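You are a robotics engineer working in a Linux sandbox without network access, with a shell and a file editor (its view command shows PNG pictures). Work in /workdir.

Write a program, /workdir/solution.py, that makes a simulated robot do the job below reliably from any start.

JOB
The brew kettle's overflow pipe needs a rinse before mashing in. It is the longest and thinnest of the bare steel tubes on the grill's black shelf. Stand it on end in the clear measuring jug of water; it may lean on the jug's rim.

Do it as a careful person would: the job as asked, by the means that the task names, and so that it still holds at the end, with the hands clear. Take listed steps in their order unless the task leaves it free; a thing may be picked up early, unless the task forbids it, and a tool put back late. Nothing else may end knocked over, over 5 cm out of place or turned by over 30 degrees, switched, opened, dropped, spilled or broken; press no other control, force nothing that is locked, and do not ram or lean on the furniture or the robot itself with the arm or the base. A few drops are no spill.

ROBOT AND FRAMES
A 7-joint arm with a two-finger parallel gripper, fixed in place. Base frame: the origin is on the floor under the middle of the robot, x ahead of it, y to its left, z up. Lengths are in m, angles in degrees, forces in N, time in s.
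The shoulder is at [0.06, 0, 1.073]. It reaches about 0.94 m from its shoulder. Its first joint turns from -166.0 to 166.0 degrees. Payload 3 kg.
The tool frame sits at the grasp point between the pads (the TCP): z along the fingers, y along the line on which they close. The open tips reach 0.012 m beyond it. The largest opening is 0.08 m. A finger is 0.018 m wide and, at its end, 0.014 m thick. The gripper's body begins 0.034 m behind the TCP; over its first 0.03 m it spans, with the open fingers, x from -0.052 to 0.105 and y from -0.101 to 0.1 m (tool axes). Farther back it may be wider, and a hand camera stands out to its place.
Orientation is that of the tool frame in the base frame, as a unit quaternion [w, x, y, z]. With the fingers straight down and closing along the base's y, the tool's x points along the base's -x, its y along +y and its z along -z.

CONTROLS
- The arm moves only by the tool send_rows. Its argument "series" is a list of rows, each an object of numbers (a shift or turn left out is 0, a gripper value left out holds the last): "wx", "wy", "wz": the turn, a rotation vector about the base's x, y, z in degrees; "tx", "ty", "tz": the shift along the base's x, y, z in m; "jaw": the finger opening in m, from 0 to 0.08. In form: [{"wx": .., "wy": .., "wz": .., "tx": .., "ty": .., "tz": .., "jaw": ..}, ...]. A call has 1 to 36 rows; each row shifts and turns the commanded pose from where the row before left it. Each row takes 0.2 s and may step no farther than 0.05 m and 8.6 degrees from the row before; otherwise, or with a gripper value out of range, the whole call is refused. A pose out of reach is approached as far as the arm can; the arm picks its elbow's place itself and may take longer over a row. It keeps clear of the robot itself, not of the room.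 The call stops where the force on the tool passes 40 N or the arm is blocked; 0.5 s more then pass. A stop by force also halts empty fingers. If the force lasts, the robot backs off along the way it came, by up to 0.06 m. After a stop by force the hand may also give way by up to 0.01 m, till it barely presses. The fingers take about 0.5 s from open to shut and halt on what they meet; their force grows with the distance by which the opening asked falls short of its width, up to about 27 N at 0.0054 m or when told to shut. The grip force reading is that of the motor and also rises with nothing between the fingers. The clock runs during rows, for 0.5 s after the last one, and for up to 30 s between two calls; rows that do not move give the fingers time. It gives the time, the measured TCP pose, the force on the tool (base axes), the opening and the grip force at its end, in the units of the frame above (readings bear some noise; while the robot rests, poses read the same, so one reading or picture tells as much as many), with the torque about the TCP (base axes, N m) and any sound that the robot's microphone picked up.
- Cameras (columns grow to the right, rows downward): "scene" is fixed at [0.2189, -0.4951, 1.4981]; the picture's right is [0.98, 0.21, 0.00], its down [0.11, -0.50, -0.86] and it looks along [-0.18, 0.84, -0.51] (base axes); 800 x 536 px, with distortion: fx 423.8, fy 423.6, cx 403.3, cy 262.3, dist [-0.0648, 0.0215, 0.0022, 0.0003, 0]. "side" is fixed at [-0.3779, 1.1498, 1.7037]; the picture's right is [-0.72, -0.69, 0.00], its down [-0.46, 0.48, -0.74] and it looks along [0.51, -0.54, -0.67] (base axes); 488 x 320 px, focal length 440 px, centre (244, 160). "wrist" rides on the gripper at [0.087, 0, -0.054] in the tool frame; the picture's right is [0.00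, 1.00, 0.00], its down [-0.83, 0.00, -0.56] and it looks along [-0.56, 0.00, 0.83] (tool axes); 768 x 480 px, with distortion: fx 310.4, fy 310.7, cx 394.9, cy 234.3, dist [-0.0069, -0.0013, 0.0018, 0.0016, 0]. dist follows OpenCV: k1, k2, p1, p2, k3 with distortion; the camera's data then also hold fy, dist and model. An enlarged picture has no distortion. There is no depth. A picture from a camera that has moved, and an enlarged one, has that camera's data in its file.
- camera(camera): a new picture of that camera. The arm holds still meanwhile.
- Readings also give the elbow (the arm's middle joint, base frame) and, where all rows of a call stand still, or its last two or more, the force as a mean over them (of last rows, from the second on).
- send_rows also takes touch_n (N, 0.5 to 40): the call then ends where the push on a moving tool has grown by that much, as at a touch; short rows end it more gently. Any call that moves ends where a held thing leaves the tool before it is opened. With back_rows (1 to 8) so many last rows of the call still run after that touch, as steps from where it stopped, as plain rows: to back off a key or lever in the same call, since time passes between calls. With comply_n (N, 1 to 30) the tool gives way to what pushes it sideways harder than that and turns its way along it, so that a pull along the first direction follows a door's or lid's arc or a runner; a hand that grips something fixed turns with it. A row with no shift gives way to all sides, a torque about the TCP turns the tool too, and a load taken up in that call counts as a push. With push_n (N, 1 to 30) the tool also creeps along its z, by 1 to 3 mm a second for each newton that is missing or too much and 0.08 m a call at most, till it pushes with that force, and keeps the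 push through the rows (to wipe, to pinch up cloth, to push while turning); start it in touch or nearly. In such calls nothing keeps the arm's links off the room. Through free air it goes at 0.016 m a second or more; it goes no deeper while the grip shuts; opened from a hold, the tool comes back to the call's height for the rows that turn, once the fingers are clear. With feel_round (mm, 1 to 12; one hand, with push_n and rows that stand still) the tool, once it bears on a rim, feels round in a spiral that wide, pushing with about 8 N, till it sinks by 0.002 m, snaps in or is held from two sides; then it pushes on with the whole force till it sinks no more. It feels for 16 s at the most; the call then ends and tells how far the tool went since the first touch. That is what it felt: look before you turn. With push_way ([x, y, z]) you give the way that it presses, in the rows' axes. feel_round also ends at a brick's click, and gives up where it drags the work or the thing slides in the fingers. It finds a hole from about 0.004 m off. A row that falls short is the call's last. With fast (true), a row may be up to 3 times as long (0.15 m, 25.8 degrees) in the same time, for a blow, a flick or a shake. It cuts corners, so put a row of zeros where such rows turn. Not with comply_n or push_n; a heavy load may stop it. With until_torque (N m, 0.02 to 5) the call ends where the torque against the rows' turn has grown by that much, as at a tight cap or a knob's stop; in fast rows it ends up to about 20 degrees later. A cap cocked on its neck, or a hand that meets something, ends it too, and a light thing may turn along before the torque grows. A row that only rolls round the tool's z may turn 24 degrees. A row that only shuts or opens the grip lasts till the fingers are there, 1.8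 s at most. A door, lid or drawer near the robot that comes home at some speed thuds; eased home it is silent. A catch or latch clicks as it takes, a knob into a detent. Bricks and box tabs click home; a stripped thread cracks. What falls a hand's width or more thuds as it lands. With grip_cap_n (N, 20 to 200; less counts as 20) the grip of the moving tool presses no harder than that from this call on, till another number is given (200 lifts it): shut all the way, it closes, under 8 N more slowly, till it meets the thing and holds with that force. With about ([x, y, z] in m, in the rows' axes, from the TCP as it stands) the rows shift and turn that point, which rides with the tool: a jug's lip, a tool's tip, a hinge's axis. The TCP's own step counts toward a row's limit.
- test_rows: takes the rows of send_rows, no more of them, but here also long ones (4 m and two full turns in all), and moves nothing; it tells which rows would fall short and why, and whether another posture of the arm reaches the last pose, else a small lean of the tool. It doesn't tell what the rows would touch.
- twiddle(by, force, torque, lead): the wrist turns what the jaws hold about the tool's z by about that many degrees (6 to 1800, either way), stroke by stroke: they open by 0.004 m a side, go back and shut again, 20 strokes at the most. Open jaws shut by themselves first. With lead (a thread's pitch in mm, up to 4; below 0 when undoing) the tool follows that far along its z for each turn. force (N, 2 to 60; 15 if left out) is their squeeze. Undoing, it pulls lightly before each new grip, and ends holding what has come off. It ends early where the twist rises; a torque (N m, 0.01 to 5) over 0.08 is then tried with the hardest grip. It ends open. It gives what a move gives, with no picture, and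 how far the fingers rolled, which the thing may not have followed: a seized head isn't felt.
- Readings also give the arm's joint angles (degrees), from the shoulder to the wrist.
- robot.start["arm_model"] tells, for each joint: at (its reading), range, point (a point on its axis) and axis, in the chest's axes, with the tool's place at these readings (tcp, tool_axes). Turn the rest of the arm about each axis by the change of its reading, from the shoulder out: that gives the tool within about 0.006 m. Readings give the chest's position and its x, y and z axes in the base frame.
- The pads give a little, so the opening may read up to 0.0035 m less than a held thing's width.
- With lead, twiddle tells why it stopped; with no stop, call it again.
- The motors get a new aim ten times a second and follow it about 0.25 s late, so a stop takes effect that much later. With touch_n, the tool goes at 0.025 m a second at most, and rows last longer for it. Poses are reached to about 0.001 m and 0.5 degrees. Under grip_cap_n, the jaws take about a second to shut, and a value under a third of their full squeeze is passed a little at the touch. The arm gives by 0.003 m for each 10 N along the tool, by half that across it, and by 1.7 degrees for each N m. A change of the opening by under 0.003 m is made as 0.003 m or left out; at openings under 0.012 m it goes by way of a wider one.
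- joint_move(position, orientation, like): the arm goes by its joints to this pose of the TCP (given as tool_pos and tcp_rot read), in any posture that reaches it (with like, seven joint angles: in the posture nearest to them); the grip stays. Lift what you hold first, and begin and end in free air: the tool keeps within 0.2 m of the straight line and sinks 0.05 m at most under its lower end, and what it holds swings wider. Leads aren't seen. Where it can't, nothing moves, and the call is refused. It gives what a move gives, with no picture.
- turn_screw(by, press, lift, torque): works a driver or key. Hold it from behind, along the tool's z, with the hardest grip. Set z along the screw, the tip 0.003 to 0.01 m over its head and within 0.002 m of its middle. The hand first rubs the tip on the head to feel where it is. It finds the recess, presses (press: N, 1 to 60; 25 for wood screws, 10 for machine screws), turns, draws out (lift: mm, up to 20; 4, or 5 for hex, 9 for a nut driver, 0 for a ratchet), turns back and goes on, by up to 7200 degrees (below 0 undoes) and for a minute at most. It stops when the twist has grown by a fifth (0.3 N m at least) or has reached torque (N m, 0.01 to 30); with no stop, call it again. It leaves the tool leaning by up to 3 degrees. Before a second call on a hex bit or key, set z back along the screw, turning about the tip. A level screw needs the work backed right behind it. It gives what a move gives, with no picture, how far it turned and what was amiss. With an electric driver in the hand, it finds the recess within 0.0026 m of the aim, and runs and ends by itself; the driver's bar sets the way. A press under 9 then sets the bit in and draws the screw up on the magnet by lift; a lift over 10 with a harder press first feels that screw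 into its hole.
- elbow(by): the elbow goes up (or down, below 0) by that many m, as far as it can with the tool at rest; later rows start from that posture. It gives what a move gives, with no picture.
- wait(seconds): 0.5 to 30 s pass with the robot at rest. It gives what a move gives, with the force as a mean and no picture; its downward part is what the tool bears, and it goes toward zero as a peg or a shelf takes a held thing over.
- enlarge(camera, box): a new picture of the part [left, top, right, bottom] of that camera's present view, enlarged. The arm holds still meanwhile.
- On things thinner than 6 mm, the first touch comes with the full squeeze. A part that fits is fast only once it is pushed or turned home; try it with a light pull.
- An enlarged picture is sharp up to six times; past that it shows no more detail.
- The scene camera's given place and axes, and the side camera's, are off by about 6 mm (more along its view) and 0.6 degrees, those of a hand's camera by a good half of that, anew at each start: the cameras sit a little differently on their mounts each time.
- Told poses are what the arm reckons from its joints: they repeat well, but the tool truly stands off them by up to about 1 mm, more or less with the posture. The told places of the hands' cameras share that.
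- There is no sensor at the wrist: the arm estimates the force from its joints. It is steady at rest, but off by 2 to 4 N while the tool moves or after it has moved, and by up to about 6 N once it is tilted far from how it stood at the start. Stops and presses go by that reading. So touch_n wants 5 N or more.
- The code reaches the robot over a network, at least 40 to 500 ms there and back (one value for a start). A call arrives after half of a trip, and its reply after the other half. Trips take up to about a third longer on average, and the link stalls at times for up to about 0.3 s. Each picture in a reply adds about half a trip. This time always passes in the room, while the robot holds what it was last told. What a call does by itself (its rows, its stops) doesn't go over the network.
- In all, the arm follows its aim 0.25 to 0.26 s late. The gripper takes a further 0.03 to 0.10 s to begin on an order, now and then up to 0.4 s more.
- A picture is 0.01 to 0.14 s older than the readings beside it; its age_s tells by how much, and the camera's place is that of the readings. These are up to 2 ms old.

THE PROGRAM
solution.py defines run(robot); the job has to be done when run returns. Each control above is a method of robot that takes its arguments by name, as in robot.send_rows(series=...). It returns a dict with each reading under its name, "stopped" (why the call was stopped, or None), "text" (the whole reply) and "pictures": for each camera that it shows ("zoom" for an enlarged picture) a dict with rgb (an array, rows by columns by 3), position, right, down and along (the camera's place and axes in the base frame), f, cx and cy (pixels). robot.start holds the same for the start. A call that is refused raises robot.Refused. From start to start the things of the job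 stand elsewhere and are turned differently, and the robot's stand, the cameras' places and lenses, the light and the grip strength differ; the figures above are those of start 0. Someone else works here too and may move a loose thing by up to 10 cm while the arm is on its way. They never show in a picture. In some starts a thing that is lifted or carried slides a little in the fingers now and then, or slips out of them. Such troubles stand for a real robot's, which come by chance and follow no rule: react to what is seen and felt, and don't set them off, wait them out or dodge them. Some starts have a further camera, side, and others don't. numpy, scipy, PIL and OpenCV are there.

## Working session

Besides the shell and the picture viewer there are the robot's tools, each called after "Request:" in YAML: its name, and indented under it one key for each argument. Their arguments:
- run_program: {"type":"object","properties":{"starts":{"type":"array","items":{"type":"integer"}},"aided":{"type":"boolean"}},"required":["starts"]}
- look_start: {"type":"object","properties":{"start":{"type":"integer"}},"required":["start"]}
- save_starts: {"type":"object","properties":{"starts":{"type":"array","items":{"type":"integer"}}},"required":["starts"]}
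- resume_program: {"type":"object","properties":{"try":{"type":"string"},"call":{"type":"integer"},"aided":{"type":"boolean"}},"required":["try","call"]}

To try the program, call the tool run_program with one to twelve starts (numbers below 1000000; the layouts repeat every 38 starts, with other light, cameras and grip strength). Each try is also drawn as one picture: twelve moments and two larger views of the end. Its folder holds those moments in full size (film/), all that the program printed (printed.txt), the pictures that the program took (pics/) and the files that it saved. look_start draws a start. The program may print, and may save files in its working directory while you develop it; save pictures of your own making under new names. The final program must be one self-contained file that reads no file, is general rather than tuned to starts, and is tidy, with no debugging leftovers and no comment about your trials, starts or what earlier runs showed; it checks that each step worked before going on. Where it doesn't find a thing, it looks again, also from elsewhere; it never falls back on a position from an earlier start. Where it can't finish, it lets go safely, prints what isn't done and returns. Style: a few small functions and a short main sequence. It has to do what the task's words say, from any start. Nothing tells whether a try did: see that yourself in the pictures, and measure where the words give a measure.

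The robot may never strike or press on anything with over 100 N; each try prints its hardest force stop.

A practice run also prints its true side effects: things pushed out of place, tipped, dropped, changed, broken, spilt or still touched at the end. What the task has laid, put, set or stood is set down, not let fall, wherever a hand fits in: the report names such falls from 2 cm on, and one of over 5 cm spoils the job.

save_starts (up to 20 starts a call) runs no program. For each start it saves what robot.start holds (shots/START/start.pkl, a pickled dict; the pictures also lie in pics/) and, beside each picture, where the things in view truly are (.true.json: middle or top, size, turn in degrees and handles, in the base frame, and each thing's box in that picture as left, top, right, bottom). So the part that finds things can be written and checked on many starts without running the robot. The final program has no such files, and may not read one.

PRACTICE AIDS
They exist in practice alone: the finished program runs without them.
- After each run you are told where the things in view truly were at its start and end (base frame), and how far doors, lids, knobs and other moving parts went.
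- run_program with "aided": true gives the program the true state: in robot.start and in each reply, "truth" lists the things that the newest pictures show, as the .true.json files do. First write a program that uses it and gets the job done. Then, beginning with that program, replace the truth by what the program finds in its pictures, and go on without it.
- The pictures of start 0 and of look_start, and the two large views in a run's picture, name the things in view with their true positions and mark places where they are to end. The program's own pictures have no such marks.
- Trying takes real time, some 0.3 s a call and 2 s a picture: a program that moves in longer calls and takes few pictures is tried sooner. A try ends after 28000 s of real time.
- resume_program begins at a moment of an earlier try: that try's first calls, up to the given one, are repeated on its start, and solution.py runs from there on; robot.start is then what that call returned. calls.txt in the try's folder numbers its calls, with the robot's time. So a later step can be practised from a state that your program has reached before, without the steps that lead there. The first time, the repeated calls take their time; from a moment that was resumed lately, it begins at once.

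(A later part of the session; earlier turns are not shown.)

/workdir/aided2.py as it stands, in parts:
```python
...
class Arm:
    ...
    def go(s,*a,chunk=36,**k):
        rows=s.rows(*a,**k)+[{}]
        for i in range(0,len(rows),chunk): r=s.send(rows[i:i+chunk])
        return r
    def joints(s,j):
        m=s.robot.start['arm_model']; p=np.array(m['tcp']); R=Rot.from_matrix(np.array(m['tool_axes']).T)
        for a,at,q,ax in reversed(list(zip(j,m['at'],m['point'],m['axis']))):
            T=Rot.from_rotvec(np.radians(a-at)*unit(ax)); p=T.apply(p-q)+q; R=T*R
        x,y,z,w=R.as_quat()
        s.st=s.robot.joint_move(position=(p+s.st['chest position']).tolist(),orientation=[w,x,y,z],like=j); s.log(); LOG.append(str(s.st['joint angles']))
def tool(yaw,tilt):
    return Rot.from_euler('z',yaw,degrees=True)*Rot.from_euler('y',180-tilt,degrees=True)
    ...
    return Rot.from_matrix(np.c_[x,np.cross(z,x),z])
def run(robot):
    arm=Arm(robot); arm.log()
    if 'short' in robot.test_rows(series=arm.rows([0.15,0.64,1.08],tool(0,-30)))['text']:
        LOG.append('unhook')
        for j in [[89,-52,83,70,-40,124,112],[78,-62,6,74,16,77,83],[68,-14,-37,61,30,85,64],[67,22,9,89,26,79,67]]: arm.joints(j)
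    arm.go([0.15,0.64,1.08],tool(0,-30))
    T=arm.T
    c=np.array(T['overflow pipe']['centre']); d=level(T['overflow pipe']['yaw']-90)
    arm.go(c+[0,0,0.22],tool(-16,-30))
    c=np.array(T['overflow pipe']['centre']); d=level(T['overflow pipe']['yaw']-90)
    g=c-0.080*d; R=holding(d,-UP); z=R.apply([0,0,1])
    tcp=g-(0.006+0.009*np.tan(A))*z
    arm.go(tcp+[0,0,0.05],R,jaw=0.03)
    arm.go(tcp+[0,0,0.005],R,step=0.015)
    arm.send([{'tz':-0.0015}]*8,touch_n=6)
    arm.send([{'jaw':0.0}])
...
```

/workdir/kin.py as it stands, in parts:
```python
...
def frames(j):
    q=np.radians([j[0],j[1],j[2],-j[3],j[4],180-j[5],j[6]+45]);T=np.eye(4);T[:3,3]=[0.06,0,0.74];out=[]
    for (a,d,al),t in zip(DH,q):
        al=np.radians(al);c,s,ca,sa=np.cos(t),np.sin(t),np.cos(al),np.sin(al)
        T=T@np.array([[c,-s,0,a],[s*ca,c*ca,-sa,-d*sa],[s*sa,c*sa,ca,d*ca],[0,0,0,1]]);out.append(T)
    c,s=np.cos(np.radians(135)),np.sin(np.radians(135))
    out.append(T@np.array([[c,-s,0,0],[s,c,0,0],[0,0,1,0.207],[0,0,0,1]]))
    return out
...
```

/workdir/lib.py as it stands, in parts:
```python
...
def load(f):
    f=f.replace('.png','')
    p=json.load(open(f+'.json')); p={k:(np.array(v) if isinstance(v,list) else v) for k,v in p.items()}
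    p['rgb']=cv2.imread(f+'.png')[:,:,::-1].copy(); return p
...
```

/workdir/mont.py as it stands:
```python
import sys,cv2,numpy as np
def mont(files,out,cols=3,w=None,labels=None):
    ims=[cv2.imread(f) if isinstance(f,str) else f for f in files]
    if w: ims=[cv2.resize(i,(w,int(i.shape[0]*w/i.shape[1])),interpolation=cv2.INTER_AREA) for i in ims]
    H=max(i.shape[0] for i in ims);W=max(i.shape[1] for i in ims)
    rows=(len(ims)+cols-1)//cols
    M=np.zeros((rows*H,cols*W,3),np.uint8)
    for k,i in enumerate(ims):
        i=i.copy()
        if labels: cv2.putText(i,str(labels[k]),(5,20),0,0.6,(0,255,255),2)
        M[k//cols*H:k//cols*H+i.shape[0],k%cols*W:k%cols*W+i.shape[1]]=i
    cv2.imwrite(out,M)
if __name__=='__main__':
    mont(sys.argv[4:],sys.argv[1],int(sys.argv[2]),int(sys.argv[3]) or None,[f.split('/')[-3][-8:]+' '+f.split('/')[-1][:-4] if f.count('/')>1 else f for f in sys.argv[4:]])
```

View /workdir/start0/pics/000_scene.png

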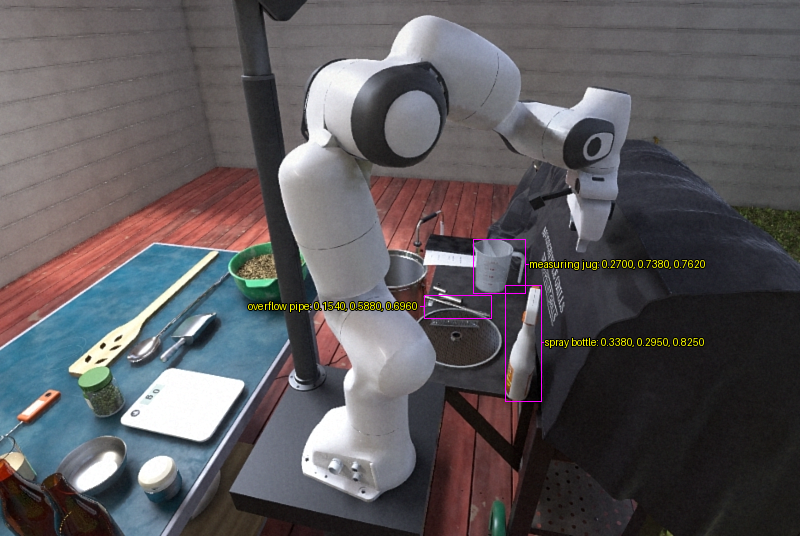

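```bash
cd /workdir && ls runs/003_start12/pics runs/005_start0/pics; cat runs/003_start12/calls.txt | head -40; python3 - <<'E'
import pickle,json,glob,numpy as np
for s in range(0,84):
    st=pickle.load(open(f'shots/{s}/start.pkl','rb'))
    T={}
    for f in glob.glob(f'shots/{s}/pics/*.true.json'):
        d=json.load(open(f)); 
        d=d if isinstance(d,list) else d.get('things',d)
        for t in d: T[t['name']]=t
    if s<40: print(s,np.round(st['tool_pos'],2),T.get('overflow pipe',{}).get('centre'),T.get('overflow pipe',{}).get('yaw'),T.get('measuring jug',{}).get('centre'),T.get('measuring jug',{}).get('yaw'), list(st['pictures']))
print(T.keys())
E
```

```text
runs/003_start12/pics:
000_scene.json
000_scene.png
000_side.json
000_side.png
000_wrist.json
000_wrist.png
002_wrist.json
002_wrist.png
003_zoom.json
003_zoom.png
005_wrist.json
005_wrist.png
008_wrist.json
008_wrist.png
009_zoom.json
009_zoom.png
010_scene.json
010_scene.png
011_side.json
011_side.png

runs/005_start0/pics:
000_scene.json
000_scene.png
000_side.json
000_side.png
000_wrist.json
000_wrist.png
002_wrist.json
002_wrist.png
005_wrist.json
005_wrist.png
007_wrist.json
007_wrist.png
013_wrist.json
013_wrist.png
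016_wrist.json
016_wrist.png
018_wrist.json
018_wrist.png
021_wrist.json
021_wrist.png
023_wrist.json
023_wrist.png
026_wrist.json
026_wrist.png
029_wrist.json
029_wrist.png
031_wrist.json
031_wrist.png
034_wrist.json
034_wrist.png
036_wrist.json
036_wrist.png
1 2.2 s send_rows
2 2.4 s camera
3 2.6 s enlarge
4 4.5 s send_rows
5 4.6 s camera
6 6.5 s send_rows
7 6.7 s camera
8 6.9 s enlarge
9 7.1 s camera
10 7.3 s camera
0 [0.41 0.33 1.1 ] [0.154, 0.588, 0.696] 74.0 [0.27, 0.738, 0.762] -7.0 ['scene', 'wrist', 'side']
1 [-0.13  0.35  1.09] [0.104, 0.638, 0.696] 74.0 [0.233, 0.788, 0.762] 0.0 ['scene', 'wrist', 'side']
2 [-0.06  0.5   1.11] [0.154, 0.588, 0.696] 74.0 [0.284, 0.736, 0.762] 3.0 ['scene', 'wrist', 'side']
3 [0.3  0.47 1.12] [0.154, 0.638, 0.696] 74.0 [0.292, 0.785, 0.762] -4.0 ['scene', 'wrist', 'side']
4 [0.29 0.48 1.14] [0.154, 0.588, 0.696] 74.0 [0.296, 0.735, 0.762] 175.0 ['scene', 'wrist', 'side']
5 [0.04 0.41 1.06] [0.104, 0.638, 0.696] 74.0 [0.211, 0.791, 0.762] -176.0 ['scene', 'wrist', 'side']
6 [-0.19  0.36  1.13] [0.154, 0.588, 0.696] 74.0 [0.275, 0.726, 0.762] 5.0 ['scene', 'wrist', 'side']
7 [0.32 0.37 1.12] [0.154, 0.588, 0.696] 74.0 [0.281, 0.721, 0.762] 1.0 ['scene', 'wrist', 'side']
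8 [0.17 0.53 1.15] [0.154, 0.638, 0.696] 74.0 [0.249, 0.773, 0.762] -3.0 ['scene', 'wrist', 'side']
9 [-0.04  0.41  1.15] [0.154, 0.588, 0.696] 74.0 [0.294, 0.714, 0.762] -176.0 ['scene', 'wrist', 'side']
10 [-0.18  0.51  1.1 ] [0.104, 0.588, 0.696] 74.0 [0.195, 0.73, 0.762] 0.0 ['scene', 'wrist', 'side']
11 [0.44 0.31 1.14] [0.154, 0.638, 0.696] 74.0 [0.245, 0.78, 0.762] 0.0 ['scene', 'wrist', 'side']
12 [0.18 0.37 1.08] [0.154, 0.588, 0.696] 74.0 [0.245, 0.73, 0.762] 0.0 ['scene', 'wrist', 'side']
13 [0.08 0.39 1.1 ] [0.104, 0.588, 0.696] 74.0 [0.195, 0.73, 0.762] 0.0 ['scene', 'wrist', 'side']
14 [-0.1   0.48  1.15] [0.154, 0.638, 0.696] 74.0 [0.245, 0.78, 0.762] 0.0 ['scene', 'wrist', 'side']
15 [0.41 0.36 1.11] [0.154, 0.588, 0.696] 74.0 [0.245, 0.73, 0.762] 0.0 ['scene', 'wrist', 'side']
16 [-0.01  0.43  1.09] [0.104, 0.588, 0.696] 74.0 [0.195, 0.73, 0.762] 0.0 ['scene', 'wrist', 'side']
17 [0.21 0.46 1.15] [0.154, 0.638, 0.696] 74.0 [0.245, 0.78, 0.762] 0.0 ['scene', 'wrist', 'side']
18 [0.39 0.35 1.14] [0.154, 0.588, 0.696] 74.0 [0.245, 0.73, 0.762] 0.0 ['scene', 'wrist', 'side']
19 [0.36 0.43 1.06] [0.104, 0.588, 0.696] 74.0 [0.195, 0.73, 0.762] 0.0 ['scene', 'wrist', 'side']
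20 [0.4  0.29 1.07] [0.154, 0.638, 0.696] 74.0 [0.245, 0.78, 0.762] 0.0 ['scene', 'wrist', 'side']
21 [0.38 0.34 1.1 ] [0.154, 0.588, 0.696] 74.0 [0.245, 0.73, 0.762] 0.0 ['scene', 'wrist', 'side']
22 [0.21 0.45 1.06] [0.104, 0.588, 0.696] 74.0 [0.195, 0.73, 0.762] 0.0 ['scene', 'wrist', 'side']
23 [-0.17  0.37  1.05] [0.154, 0.638, 0.696] 74.0 [0.245, 0.78, 0.762] 0.0 ['scene', 'wrist', 'side']
24 [0.11 0.47 1.16] [0.154, 0.588, 0.696] 74.0 [0.245, 0.73, 0.762] 0.0 ['scene', 'wrist', 'side']
25 [0.16 0.46 1.12] [0.154, 0.638, 0.696] 74.0 [0.245, 0.78, 0.762] 0.0 ['scene', 'wrist', 'side']
26 [0.24 0.45 1.13] [0.154, 0.588, 0.696] 74.0 [0.245, 0.73, 0.762] 0.0 ['scene', 'wrist', 'side']
27 [0.4  0.33 1.12] [0.154, 0.638, 0.696] 74.0 [0.245, 0.78, 0.762] 0.0 ['scene', 'wrist', 'side']
28 [0.33 0.3  1.12] [0.154, 0.588, 0.696] 74.0 [0.245, 0.73, 0.762] 0.0 ['scene', 'wrist', 'side']
29 [0.19 0.52 1.14] [0.154, 0.638, 0.696] 74.0 [0.245, 0.78, 0.762] 0.0 ['scene', 'wrist', 'side']
30 [0.44 0.33 1.14] [0.154, 0.588, 0.696] 74.0 [0.245, 0.73, 0.762] 0.0 ['scene', 'wrist', 'side']
31 [-0.12  0.47  1.09] [0.154, 0.638, 0.696] 74.0 [0.245, 0.78, 0.762] 0.0 ['scene', 'wrist', 'side']
32 [-0.03  0.41  1.06] [0.154, 0.588, 0.696] 74.0 [0.245, 0.73, 0.762] 0.0 ['scene', 'wrist', 'side']
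33 [0.38 0.25 1.13] [0.154, 0.638, 0.696] 74.0 [0.245, 0.78, 0.762] 0.0 ['scene', 'wrist', 'side']
34 [0.08 0.45 1.12] [0.154, 0.588, 0.696] 74.0 [0.245, 0.73, 0.762] 0.0 ['scene', 'wrist', 'side']
35 [-0.18  0.37  1.15] [0.154, 0.588, 0.696] 74.0 [0.245, 0.73, 0.762] 0.0 ['scene', 'wrist', 'side']
36 [0.14 0.44 1.1 ] [0.154, 0.588, 0.696] 74.0 [0.245, 0.73, 0.762] 0.0 ['scene', 'wrist', 'side']
37 [-0.14  0.48  1.08] [0.154, 0.588, 0.696] 74.0 [0.245, 0.73, 0.762] 0.0 ['scene', 'wrist', 'side']Traceback (most recent call last):
  File "<stdin>", line 3, in <module>
FileNotFoundError: [Errno 2] No such file or directory: 'shots/38/start.pkl'
```

```bash
cd /workdir && ls shots | tr '\n' ' '; python3 mont.py m.png 2 768 runs/005_start0/pics/{002,005,007,013,016,021}_wrist.png
```

```text
0 1 10 11 115 12 13 14 15 16 17 18 19 2 20 21 22 23 24 25 26 27 28 29 3 30 31 32 33 34 35 36 37 39 4 40 41 42 43 44 45 46 47 48 49 5 50 51 52 53 54 55 56 57 58 59 6 60 61 62 63 64 65 66 67 68 69 7 70 71 72 73 74 75 76 77 78 79 8 80 81 82 83 9 
```

View /workdir/m.png

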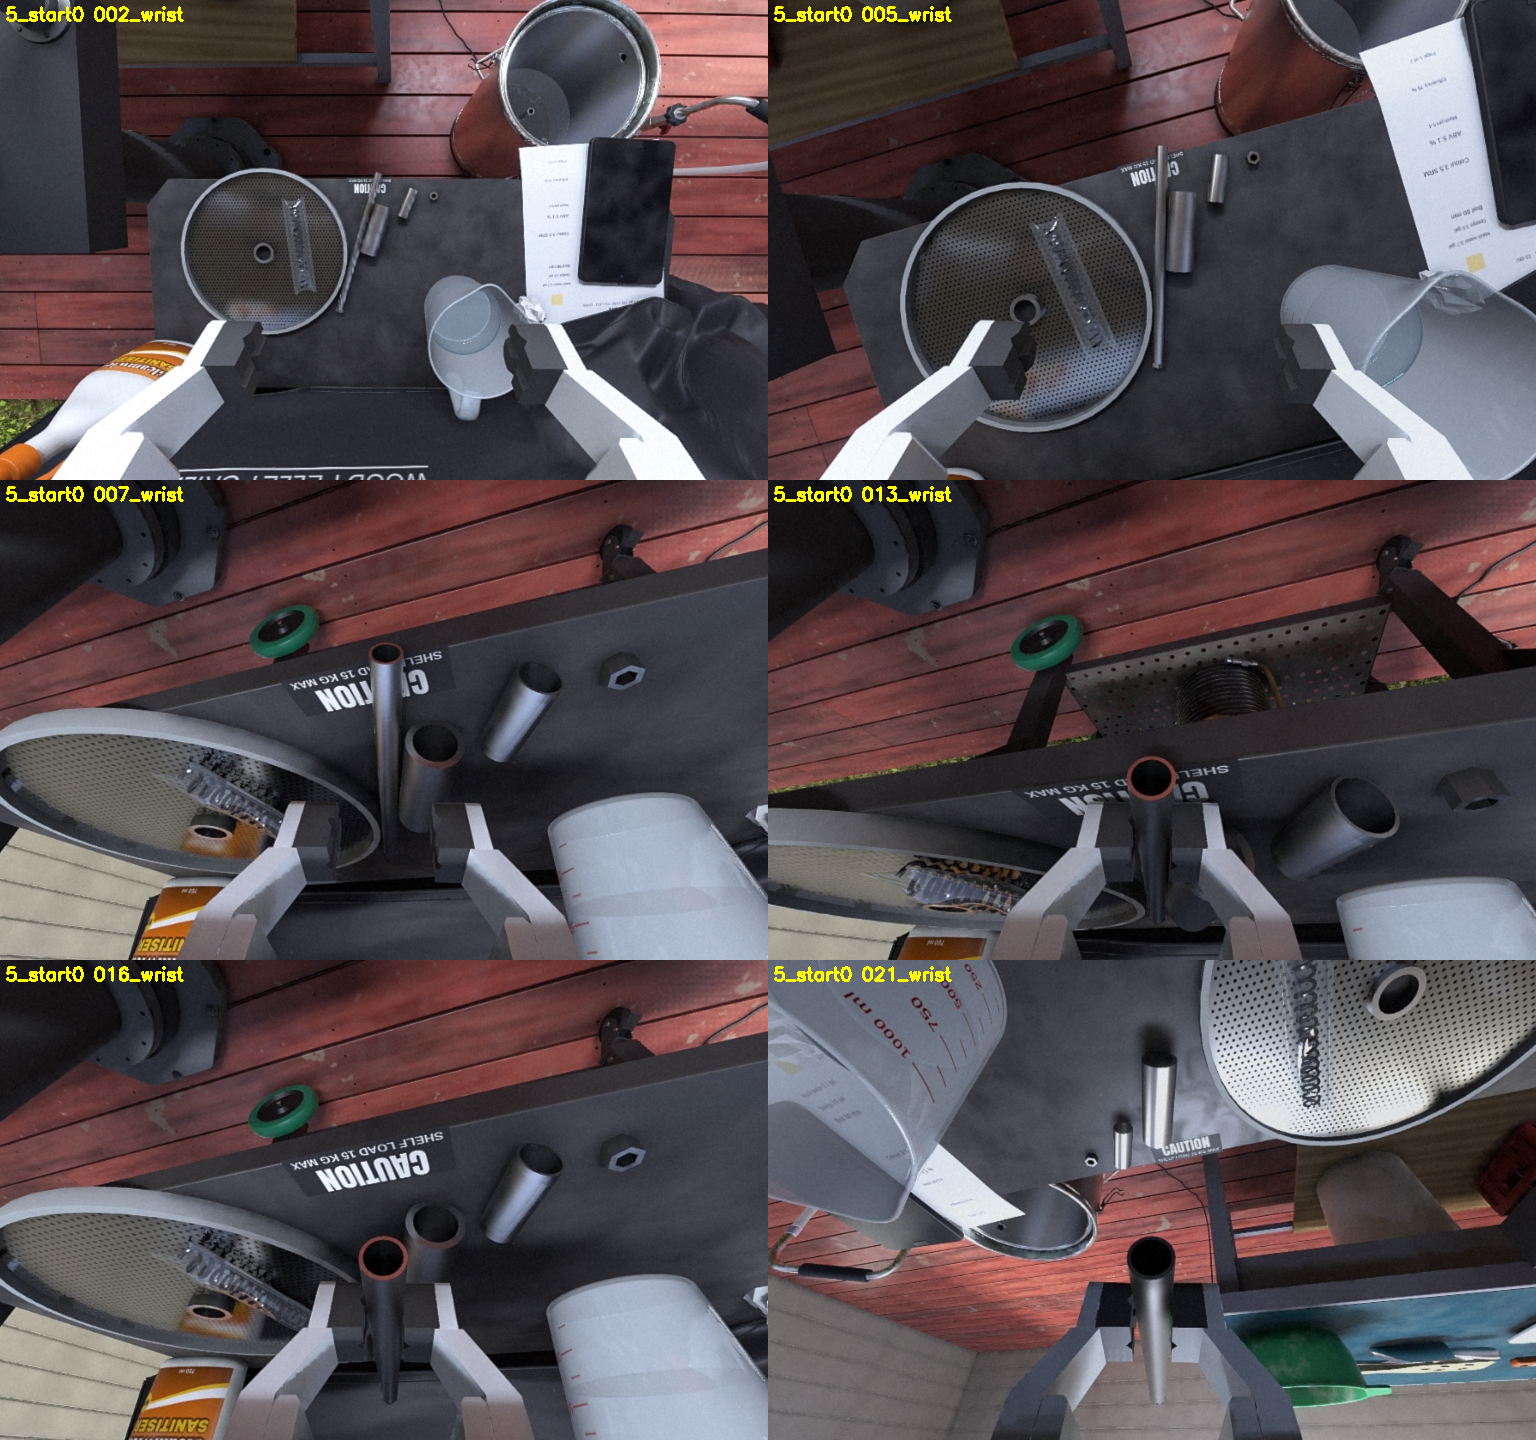

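```bash
cd /workdir && python3 mont.py m.png 2 768 runs/005_start0/pics/{023,026,029,031,034,036}_wrist.png; cat runs/005_start0/calls.txt | tr '\n' ';'
```

```text
1 3.7 s send_rows;2 4.1 s camera;3 6.5 s send_rows;4 6.8 s camera;5 9.7 s send_rows;6 10.0 s camera;7 11.8 s send_rows;8 13.9 s send_rows;9 15.1 s send_rows;10 16.4 s send_rows;11 16.7 s camera;12 19.2 s send_rows;13 19.5 s camera;14 22.1 s send_rows;15 22.5 s camera;16 29.7 s send_rows;17 30.0 s camera;18 34.5 s send_rows;19 34.8 s camera;20 36.6 s send_rows;21 37.0 s camera;22 40.6 s send_rows;23 41.0 s camera;24 43.8 s send_rows;25 44.1 s camera;26 46.6 s send_rows;27 46.9 s camera;28 48.9 s send_rows;29 49.3 s camera;
```

View /workdir/m.png

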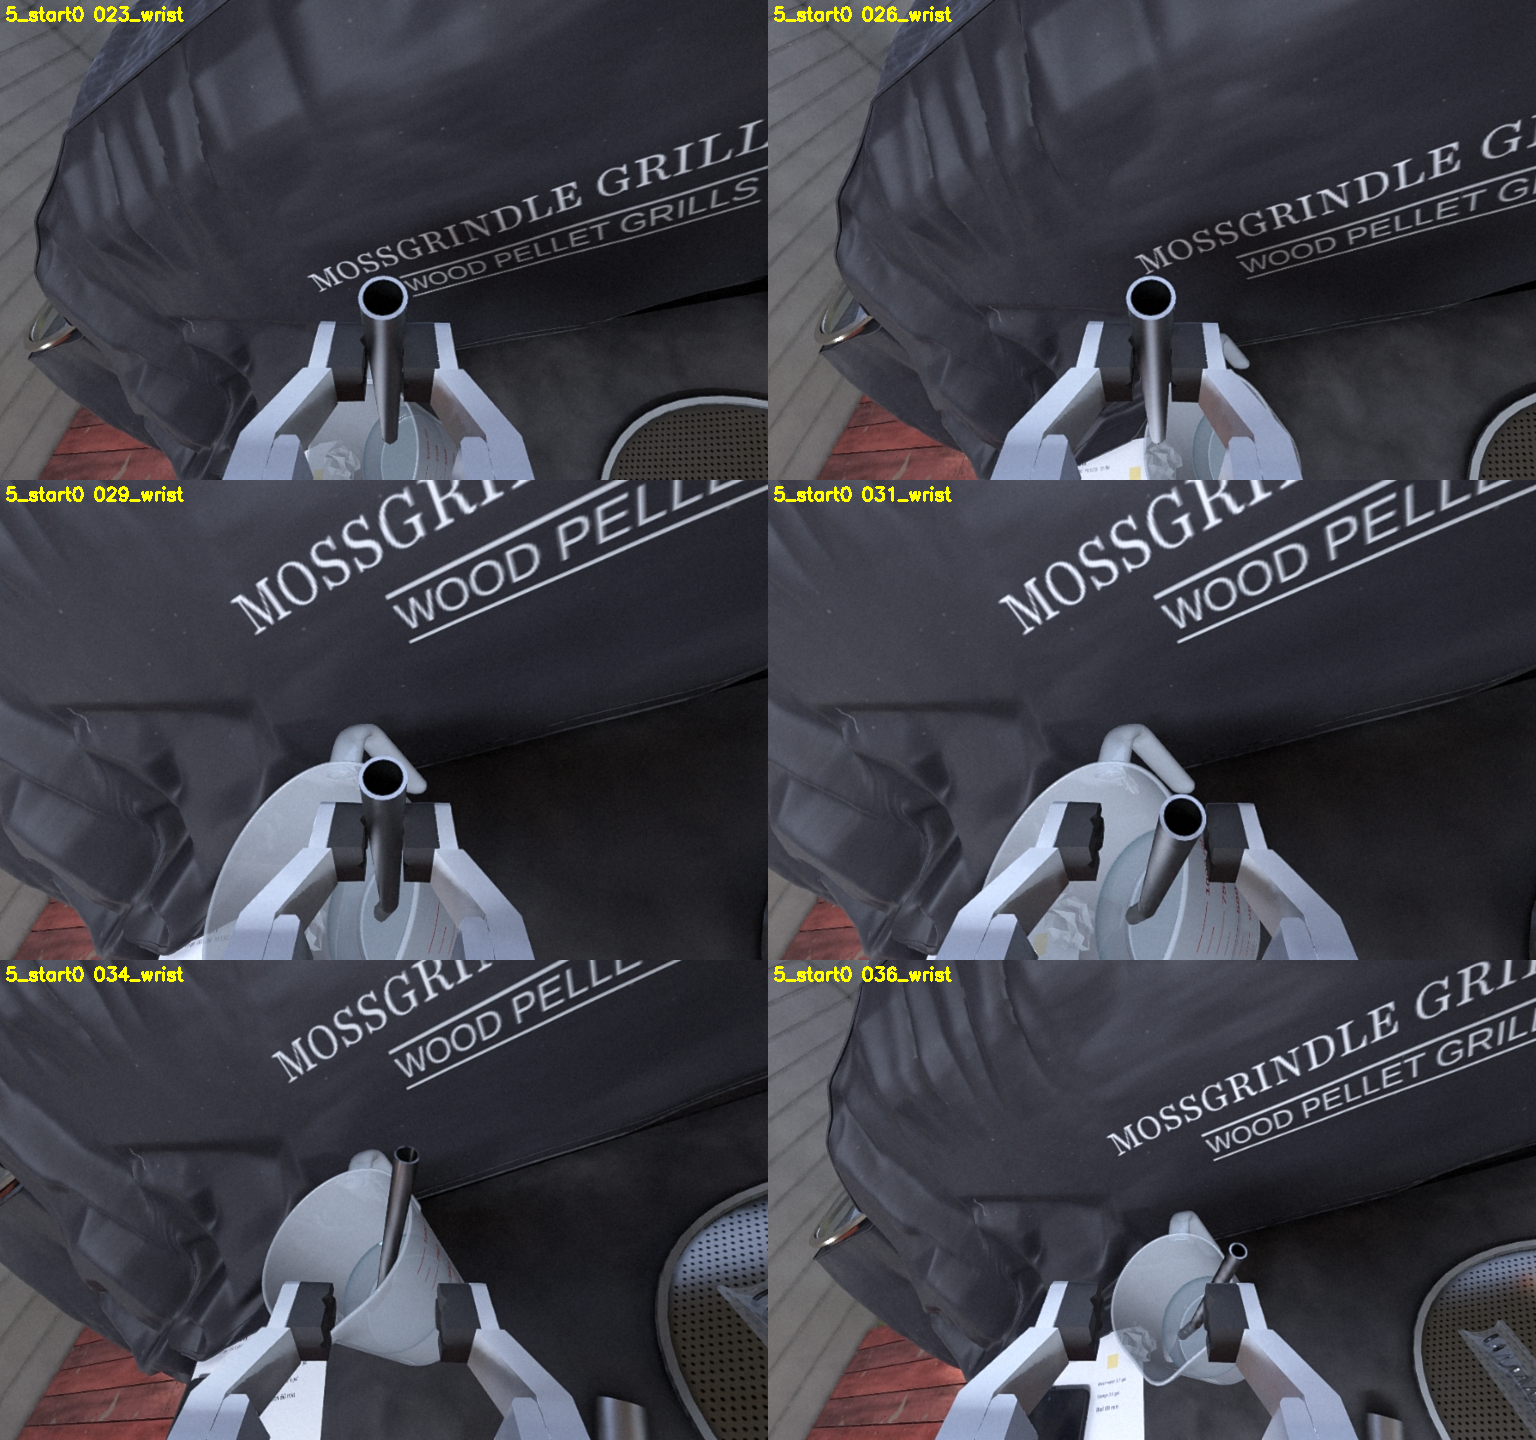

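View /workdir/runs/005_start0/film.png

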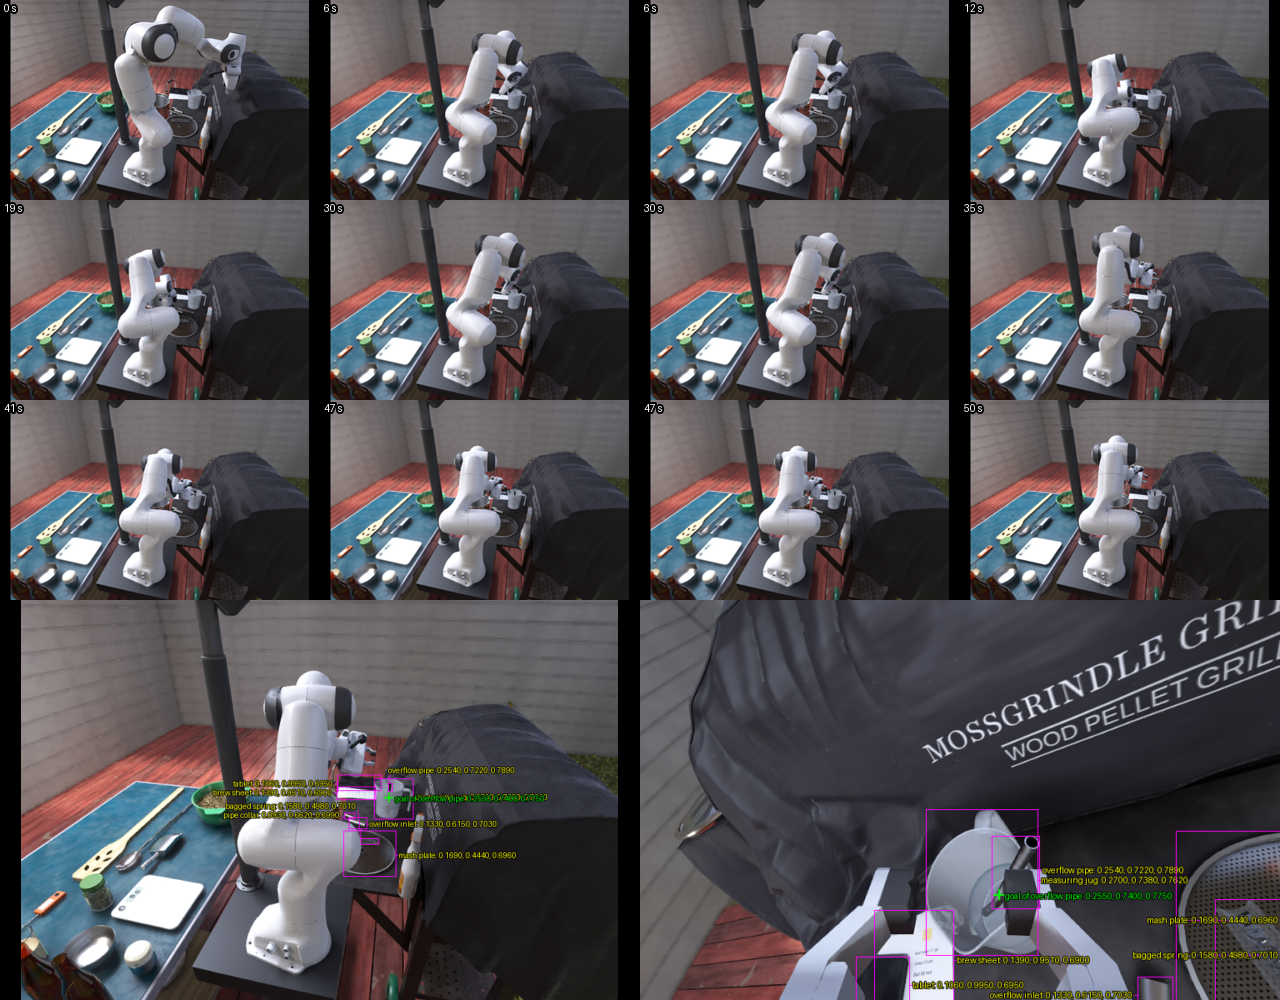

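```bash
cd /workdir && python3 - <<'E'
import pickle,json,glob,numpy as np,os
from kin import *
for s in sorted(map(int,os.listdir('shots'))):
    st=pickle.load(open(f'shots/{s}/start.pkl','rb'))
    if st['tool_pos'][0]<-0.02:
        F=frames(st['joint angles'])
        print(s,np.round(st['tool_pos'],2),st['joint angles'],st['elbow'],np.round(F[5][:3,3],2),np.round(st['pictures']['scene']['position'],2))
E
cat runs/012_start23/log.txt | head -5; cat runs/012_start54/log.txt | head -14; cat runs/012_start23/printed.txt | tail -5
```

```text
1 [-0.13  0.35  1.09] [56.7, -45.5, 52.1, 139.9, 35.8, 75.2, 88.3] [-0.099, -0.1229, 1.3309] [-0.14  0.27  1.3 ] [0.4  0.65 1.34]
2 [-0.06  0.5   1.11] [39.4, -16.5, 58.8, 121.0, 15.1, 68.4, 91.4] [-0.022, 0.0239, 1.388] [-0.05  0.41  1.32] [ 0.4 -0.5  1.5]
6 [-0.19  0.36  1.13] [57.8, -40.1, 54.8, 130.2, 32.5, 77.9, 97.5] [-0.0859, -0.105, 1.345] [-0.18  0.28  1.33] [0.05 0.5  1.5 ]
9 [-0.04  0.41  1.15] [70.3, -28.8, 28.6, 131.6, 13.9, 74.7, 92.2] [-0.0072, -0.07, 1.385] [-0.04  0.32  1.36] [0.22 0.65 1.5 ]
10 [-0.18  0.51  1.1 ] [119.0, 2.7, -3.7, 111.6, 0.2, 65.7, 115.2] [0.018, 0.0869, 1.3851] [-0.15  0.43  1.3 ] [0.05 0.65 1.5 ]
14 [-0.1   0.48  1.15] [55.6, -16.7, 47.3, 118.3, 12.7, 73.5, 98.0] [-0.011, 0.004, 1.3921] [-0.08  0.39  1.36] [0.4 0.5 1.5]
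23 [-0.17  0.37  1.05] [54.2, -38.3, 61.4, 138.3, 36.3, 67.2, 93.5] [-0.0951, -0.0909, 1.345] [-0.17  0.28  1.26] [ 0.22 -0.5   1.5 ]
31 [-0.12  0.47  1.09] [81.6, -9.7, 28.0, 124.9, 5.0, 63.8, 107.0] [0.024, 0.024, 1.3969] [-0.09  0.39  1.3 ] [0.4  0.65 1.34]
32 [-0.03  0.41  1.06] [64.2, -26.3, 35.5, 142.9, 17.3, 60.2, 88.0] [-0.0181, -0.051, 1.3861] [-0.03  0.32  1.26] [ 0.4  -0.65  1.5 ]
35 [-0.18  0.37  1.15] [68.1, -32.5, 45.3, 128.6, 23.2, 76.6, 103.0] [-0.039, -0.0898, 1.3712] [-0.16  0.28  1.36] [0.05 0.5  1.5 ]
37 [-0.14  0.48  1.08] [62.9, -8.3, 48.0, 122.9, 6.9, 62.9, 107.4] [0.0099, 0.036, 1.394] [-0.11  0.39  1.29] [ 0.4 -0.5  1.5]
39 [-0.06  0.46  1.07] [55.3, -18.7, 46.4, 132.9, 15.3, 61.2, 92.5] [-0.0159, -0.0051, 1.3911] [-0.05  0.37  1.27] [0.4  0.5  1.34]
45 [-0.09  0.48  1.11] [52.9, -16.1, 49.9, 123.2, 13.2, 68.0, 96.7] [-0.0129, 0.009, 1.3911] [-0.08  0.39  1.32] [0.22 0.65 1.5 ]
48 [-0.17  0.45  1.09] [113.2, -7.1, 3.9, 124.1, 0.3, 63.1, 116.7] [0.038, 0.0371, 1.397] [-0.13  0.38  1.3 ] [0.22 0.65 1.5 ]
51 [-0.08  0.38  1.07] [95.6, -26.1, 13.4, 144.2, 6.8, 61.5, 104.4] [0.0471, -0.0692, 1.3921] [-0.06  0.29  1.28] [ 0.4  -0.5   1.34]
54 [-0.2   0.36  1.14] [60.9, -38.1, 52.1, 128.3, 30.0, 78.9, 99.7] [-0.0721, -0.104, 1.3531] [-0.18  0.27  1.35] [ 0.4  -0.49  1.34]
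55 [-0.15  0.46  1.13] [94.6, -9.6, 19.1, 120.7, 3.3, 68.3, 112.3] [0.0308, 0.0222, 1.3982] [-0.12  0.38  1.33] [0.4  0.65 1.5 ]
56 [-0.02  0.48  1.14] [37.5, -25.1, 54.5, 122.7, 21.2, 73.5, 83.1] [-0.053, -0.0021, 1.38] [-0.04  0.39  1.35] [ 0.22 -0.5   1.5 ]
59 [-0.08  0.44  1.05] [70.8, -16.5, 34.9, 136.9, 11.3, 57.2, 98.3] [0.007, -0.0081, 1.395] [-0.06  0.35  1.26] [0.22 0.65 1.5 ]
63 [-0.14  0.47  1.06] [68.3, -7.5, 43.6, 126.5, 6.0, 59.1, 108.6] [0.0141, 0.038, 1.3941] [-0.11  0.39  1.27] [0.4  0.5  1.34]
67 [-0.08  0.48  1.07] [42.3, -16.8, 60.4, 128.0, 16.7, 61.5, 93.5] [-0.0269, 0.0181, 1.3869] [-0.07  0.39  1.27] [0.22 0.65 1.5 ]
73 [-0.1   0.47  1.11] [61.9, -13.7, 43.5, 123.0, 10.2, 67.3, 100.6] [0.002, 0.0118, 1.3941] [-0.08  0.39  1.32] [0.22 0.65 1.5 ]
79 [-0.1   0.48  1.15] [55.8, -16.6, 47.1, 118.2, 12.6, 73.6, 98.1] [-0.011, 0.004, 1.392] [-0.08  0.39  1.36] [0.22 0.65 1.5 ]
80 [-0.15  0.46  1.05] [82.6, -6.8, 31.3, 127.9, 4.2, 57.9, 111.5] [0.0219, 0.0379, 1.3949] [-0.12  0.38  1.26] [0.22 0.65 1.5 ]
0.0 [-0.173  0.372  1.05 ] 0.0799 0.0 [0.154, 0.638, 0.696] 90 [-327.  267.  354.] [0.245, 0.78, 0.762]  0.0 [-0.197  0.361  1.144] 0.0799 0.0 [0.104, 0.588, 0.696] 90 [-304.  225.  446.] [0.195, 0.73, 0.762]  
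unhook
9.2 [-0.355 -0.151  1.442] 0.0799 0.0 [0.104, 0.588, 0.696] 90 [ 422. -527.  925.] [0.195, 0.73, 0.762]  
[-90.8, 43.5, -86.9, 69.0, -48.7, 129.1, 117.2]
15.4 [-0.06  -0.022  1.772] 0.0799 0.1 [0.104, 0.588, 0.696] 90 [  -61. -1097.   592.] [0.195, 0.73, 0.762]  
[76.0, -62.1, 5.1, 73.7, 18.3, 77.7, 81.8]
17.5 [0.435 0.25  1.656] 0.0799 0.0 [0.104, 0.588, 0.696] 90 [ 276. -754.  708.] [0.195, 0.73, 0.762]  
[66.9, -13.7, -36.7, 60.8, 31.1, 85.4, 63.6]
20.4 [0.144 0.64  1.08 ] 0.0799 0.0 [0.104, 0.588, 0.696] 90 [-157.  -53.  353.] [0.195, 0.73, 0.762]  
[66.6, 22.1, 9.5, 88.9, 25.8, 79.0, 67.2]
22.4 [0.149 0.64  1.079] 0.0799 0.1 [0.104, 0.588, 0.696] 90 [-153.  -52.  354.] [0.195, 0.73, 0.762]  
24.4 [0.105 0.588 0.916] 0.0799 0.1 [0.104, 0.588, 0.696] 90 [-110.    1.  191.] [0.195, 0.73, 0.762]  
26.6 [0.026 0.61  0.753] 0.0297 0.1 [0.104, 0.588, 0.696] 90 [-81.  -0.  57.] [0.195, 0.73, 0.762]  
28.2 [0.028 0.611 0.707] 0.0297 0.1 [0.104, 0.588, 0.696] 90 [-79.  -1.  10.] [0.195, 0.73, 0.762]  
    return self._answer()
           ~~~~~~~~~~~~^^
Refused: it found no way there; nothing moved
```

```bash
cd /workdir && python3 mont.py m.png 3 520 shots/{1,23,35}/pics/000_scene.png shots/{1,23,35}/pics/000_side.png
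```

```text
(no output)
```

View /workdir/m.png

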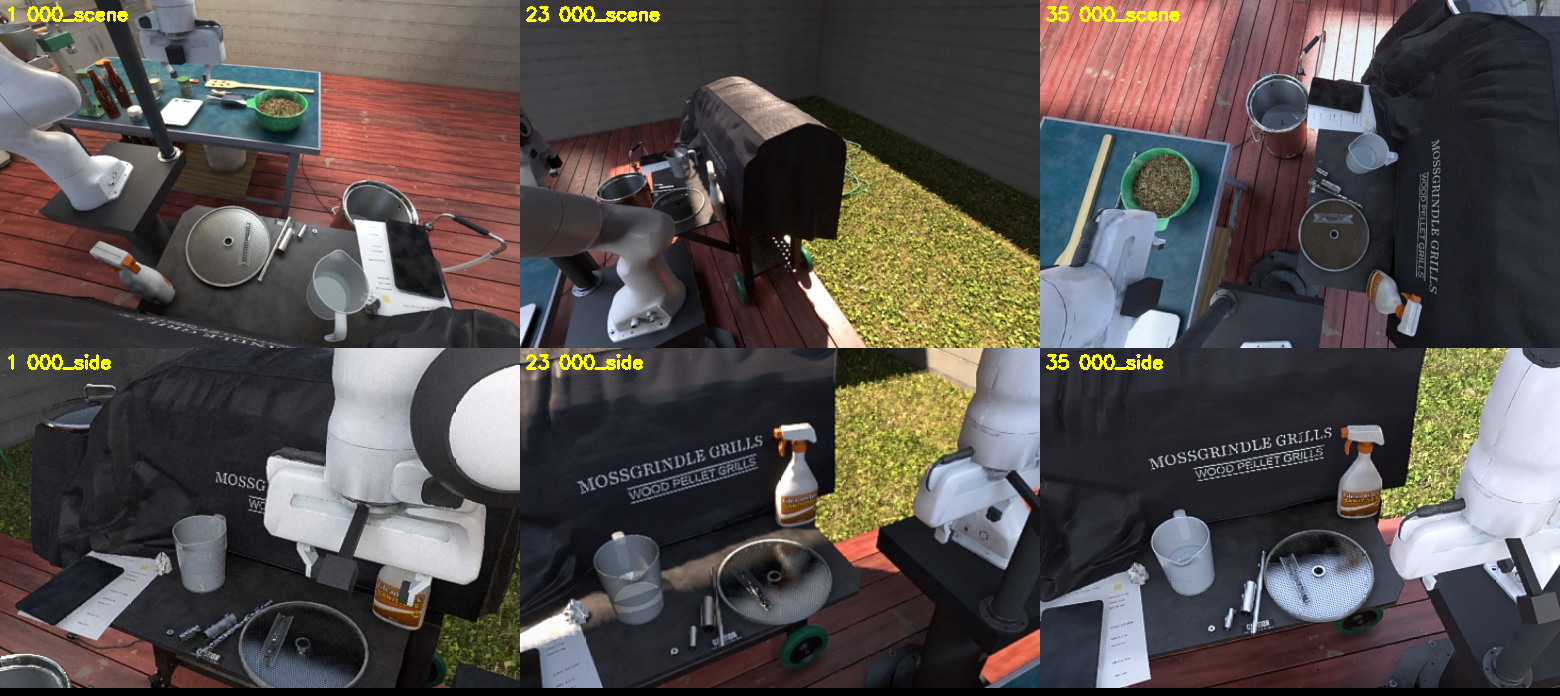

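```bash
cd /workdir && python3 - <<'E'
src=open('aided2.py').read().replace('TILT','15')
src=src[:src.index('def run(robot)')]
src+='''
def run(robot):
    arm=Arm(robot)
    for p,yaw in [((-0.30,0.40,1.15),15),((-0.45,0.25,1.25),45),((-0.48,0.0,1.35),75),((-0.38,-0.15,1.42),100)]:
        r=arm.go(p,tool(yaw,0)); print(np.round(r['tool_pos'],2),np.round(r['joint angles']),np.round(r['elbow'],2),r['stopped'],'short' in r['text'])
    for j in [[78,-62,6,74,16,77,83],[68,-14,-37,61,30,85,64],[67,22,9,89,26,79,67]]:
        arm.joints(j); print(arm.st['time'],np.round(arm.st['joint angles']))
'''
open('solution.py','w').write(src)
E
```

```text
(no output)
```

Request:
run_program:
  starts: [1,23,35]
  aided: true

```text
start 1: the program ran to its end; ended at 18 s after 7 calls; force stops 0; side effects: none; picture: runs/013_start1/film.png
truly, at the start (base frame, m): overflow pipe middle [0.104, 0.638, 0.696], turned 74.0 degrees; measuring jug middle [0.233, 0.788, 0.762], turned 0.0 degrees
truly, at the end (base frame, m): overflow pipe middle [0.104, 0.638, 0.696], turned 74.0 degrees; measuring jug middle [0.233, 0.788, 0.762], turned 0.0 degrees; spray bottle trigger middle [0.293, 0.381, 0.915], turned to -0.0 degrees (shut 0.0, open 20.0); overflow inlet middle [0.083, 0.665, 0.703], turned -108.0 degrees; bagged spring middle [0.108, 0.548, 0.701], turned -173.0 degrees; pipe collar middle [0.044, 0.712, 0.699], turned -112.0 degrees; mash plate middle [0.119, 0.494, 0.696], turned -90.0 degrees; pipe nut middle [0.032, 0.752, 0.694], turned -90.0 degrees; spray bottle middle [0.288, 0.345, 0.825], turned -98.0 degrees
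truly, parts that move: capper lever turns from 0 (shut) to 80 (open) degrees: -0 at the start, -0 to -0 on the way, -0 at the end; capper bell slides from 0 (shut) to 32 (open) mm: 0 at the start, 0 to 0 on the way, 0 at the end; spray bottle trigger turns from 0 (shut) to 20 (open) degrees: -0 at the start, -0 to -0 on the way, -0 at the end
[-0.3   0.4   1.15] [ 40. -35.  75. 110.  34.  82.  92.] [-0.12 -0.04  1.34] None False
[-0.45  0.25  1.25] [ 48. -32.  82.  88.  32.  96.  87.] [-0.11 -0.06  1.35] None False
[-0.48  0.    1.35] [ 68. -30.  80.  71.  32. 111.  84.] [-0.07 -0.11  1.35] None False
[-0.38 -0.15  1.42] [ 96. -30.  65.  67.  32. 122.  76.] [-0.   -0.13  1.36] None False
13.1 [ 36. -58. -16.  70.  66.  98.  64.]
15.3 [ 67. -14. -37.  60.  31.  86.  64.]
18.2 [66. 22. 10. 89. 26. 79. 67.]

start 23: the program ran to its end; ended at 20 s after 7 calls; force stops 0; side effects: none; picture: runs/013_start23/film.png
truly, at the start (base frame, m): overflow pipe middle [0.154, 0.638, 0.696], turned 74.0 degrees; measuring jug middle [0.245, 0.78, 0.762], turned 0.0 degrees
truly, at the end (base frame, m): overflow pipe middle [0.154, 0.638, 0.696], turned 74.0 degrees; measuring jug middle [0.245, 0.78, 0.762], turned 0.0 degrees; spray bottle trigger middle [0.343, 0.381, 0.915], turned to -0.0 degrees (shut 0.0, open 20.0); overflow inlet middle [0.133, 0.665, 0.703], turned -108.0 degrees; bagged spring middle [0.158, 0.548, 0.701], turned -173.0 degrees; pipe collar middle [0.093, 0.712, 0.699], turned -112.0 degrees; pipe nut middle [0.082, 0.752, 0.694], turned -90.0 degrees; mash plate middle [0.169, 0.494, 0.696], turned -90.0 degrees
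truly, parts that move: spray bottle trigger turns from 0 (shut) to 20 (open) degrees: -0 at the start, -0 to -0 on the way, -0 at the end
[-0.3   0.4   1.15] [ 40. -35.  76. 110.  34.  82.  92.] [-0.12 -0.04  1.34] None False
[-0.45  0.25  1.25] [ 48. -32.  82.  88.  32.  95.  87.] [-0.1  -0.06  1.35] None False
[-0.48 -0.    1.35] [ 68. -30.  80.  71.  32. 111.  85.] [-0.07 -0.11  1.35] None False
[-0.38 -0.15  1.42] [ 96. -30.  65.  68.  32. 122.  76.] [-0.   -0.14  1.36] None False
13.9 [ 36. -58. -16.  70.  66.  98.  64.]
16.9 [ 66. -14. -36.  61.  31.  85.  64.]
19.3 [67. 22. 10. 90. 26. 78. 67.]

start 35: the program ran to its end; ended at 16 s after 7 calls; force stops 0; side effects: none; picture: runs/013_start35/film.png
truly, at the start (base frame, m): overflow pipe middle [0.154, 0.588, 0.696], turned 74.0 degrees; measuring jug middle [0.245, 0.73, 0.762], turned 0.0 degrees
truly, at the end (base frame, m): overflow pipe middle [0.154, 0.588, 0.696], turned 74.0 degrees; measuring jug middle [0.245, 0.73, 0.762], turned 0.0 degrees; overflow inlet middle [0.133, 0.615, 0.703], turned -108.0 degrees; pipe collar middle [0.093, 0.662, 0.699], turned -112.0 degrees; pipe nut middle [0.082, 0.702, 0.694], turned -90.0 degrees; spray bottle trigger middle [0.343, 0.331, 0.915], turned to -0.0 degrees (shut 0.0, open 20.0); bagged spring middle [0.158, 0.498, 0.701], turned -173.0 degrees; mash plate middle [0.169, 0.444, 0.696], turned -90.0 degrees; paper wad middle [0.261, 0.852, 0.715], turned -70.0 degrees
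truly, parts that move: spray bottle trigger turns from 0 (shut) to 20 (open) degrees: -0 at the start, -0 to -0 on the way, -0 at the end
[-0.3   0.4   1.15] [ 36. -42.  74. 109.  41.  86.  88.] [-0.15 -0.05  1.32] None False
[-0.45  0.25  1.25] [ 46. -38.  79.  87.  38.  99.  83.] [-0.12 -0.07  1.33] None False
[-0.48 -0.    1.35] [ 66. -35.  76.  70.  38. 114.  82.] [-0.08 -0.12  1.34] None False
[-0.38 -0.15  1.42] [ 92. -34.  62.  67.  37. 124.  73.] [-0.01 -0.15  1.36] None False
12.1 [ 96. -59.  13.  74.  -6.  76.  94.]
14.2 [ 67. -14. -37.  61.  30.  85.  64.]
16.3 [67. 22. 10. 89. 26. 79. 67.]
```

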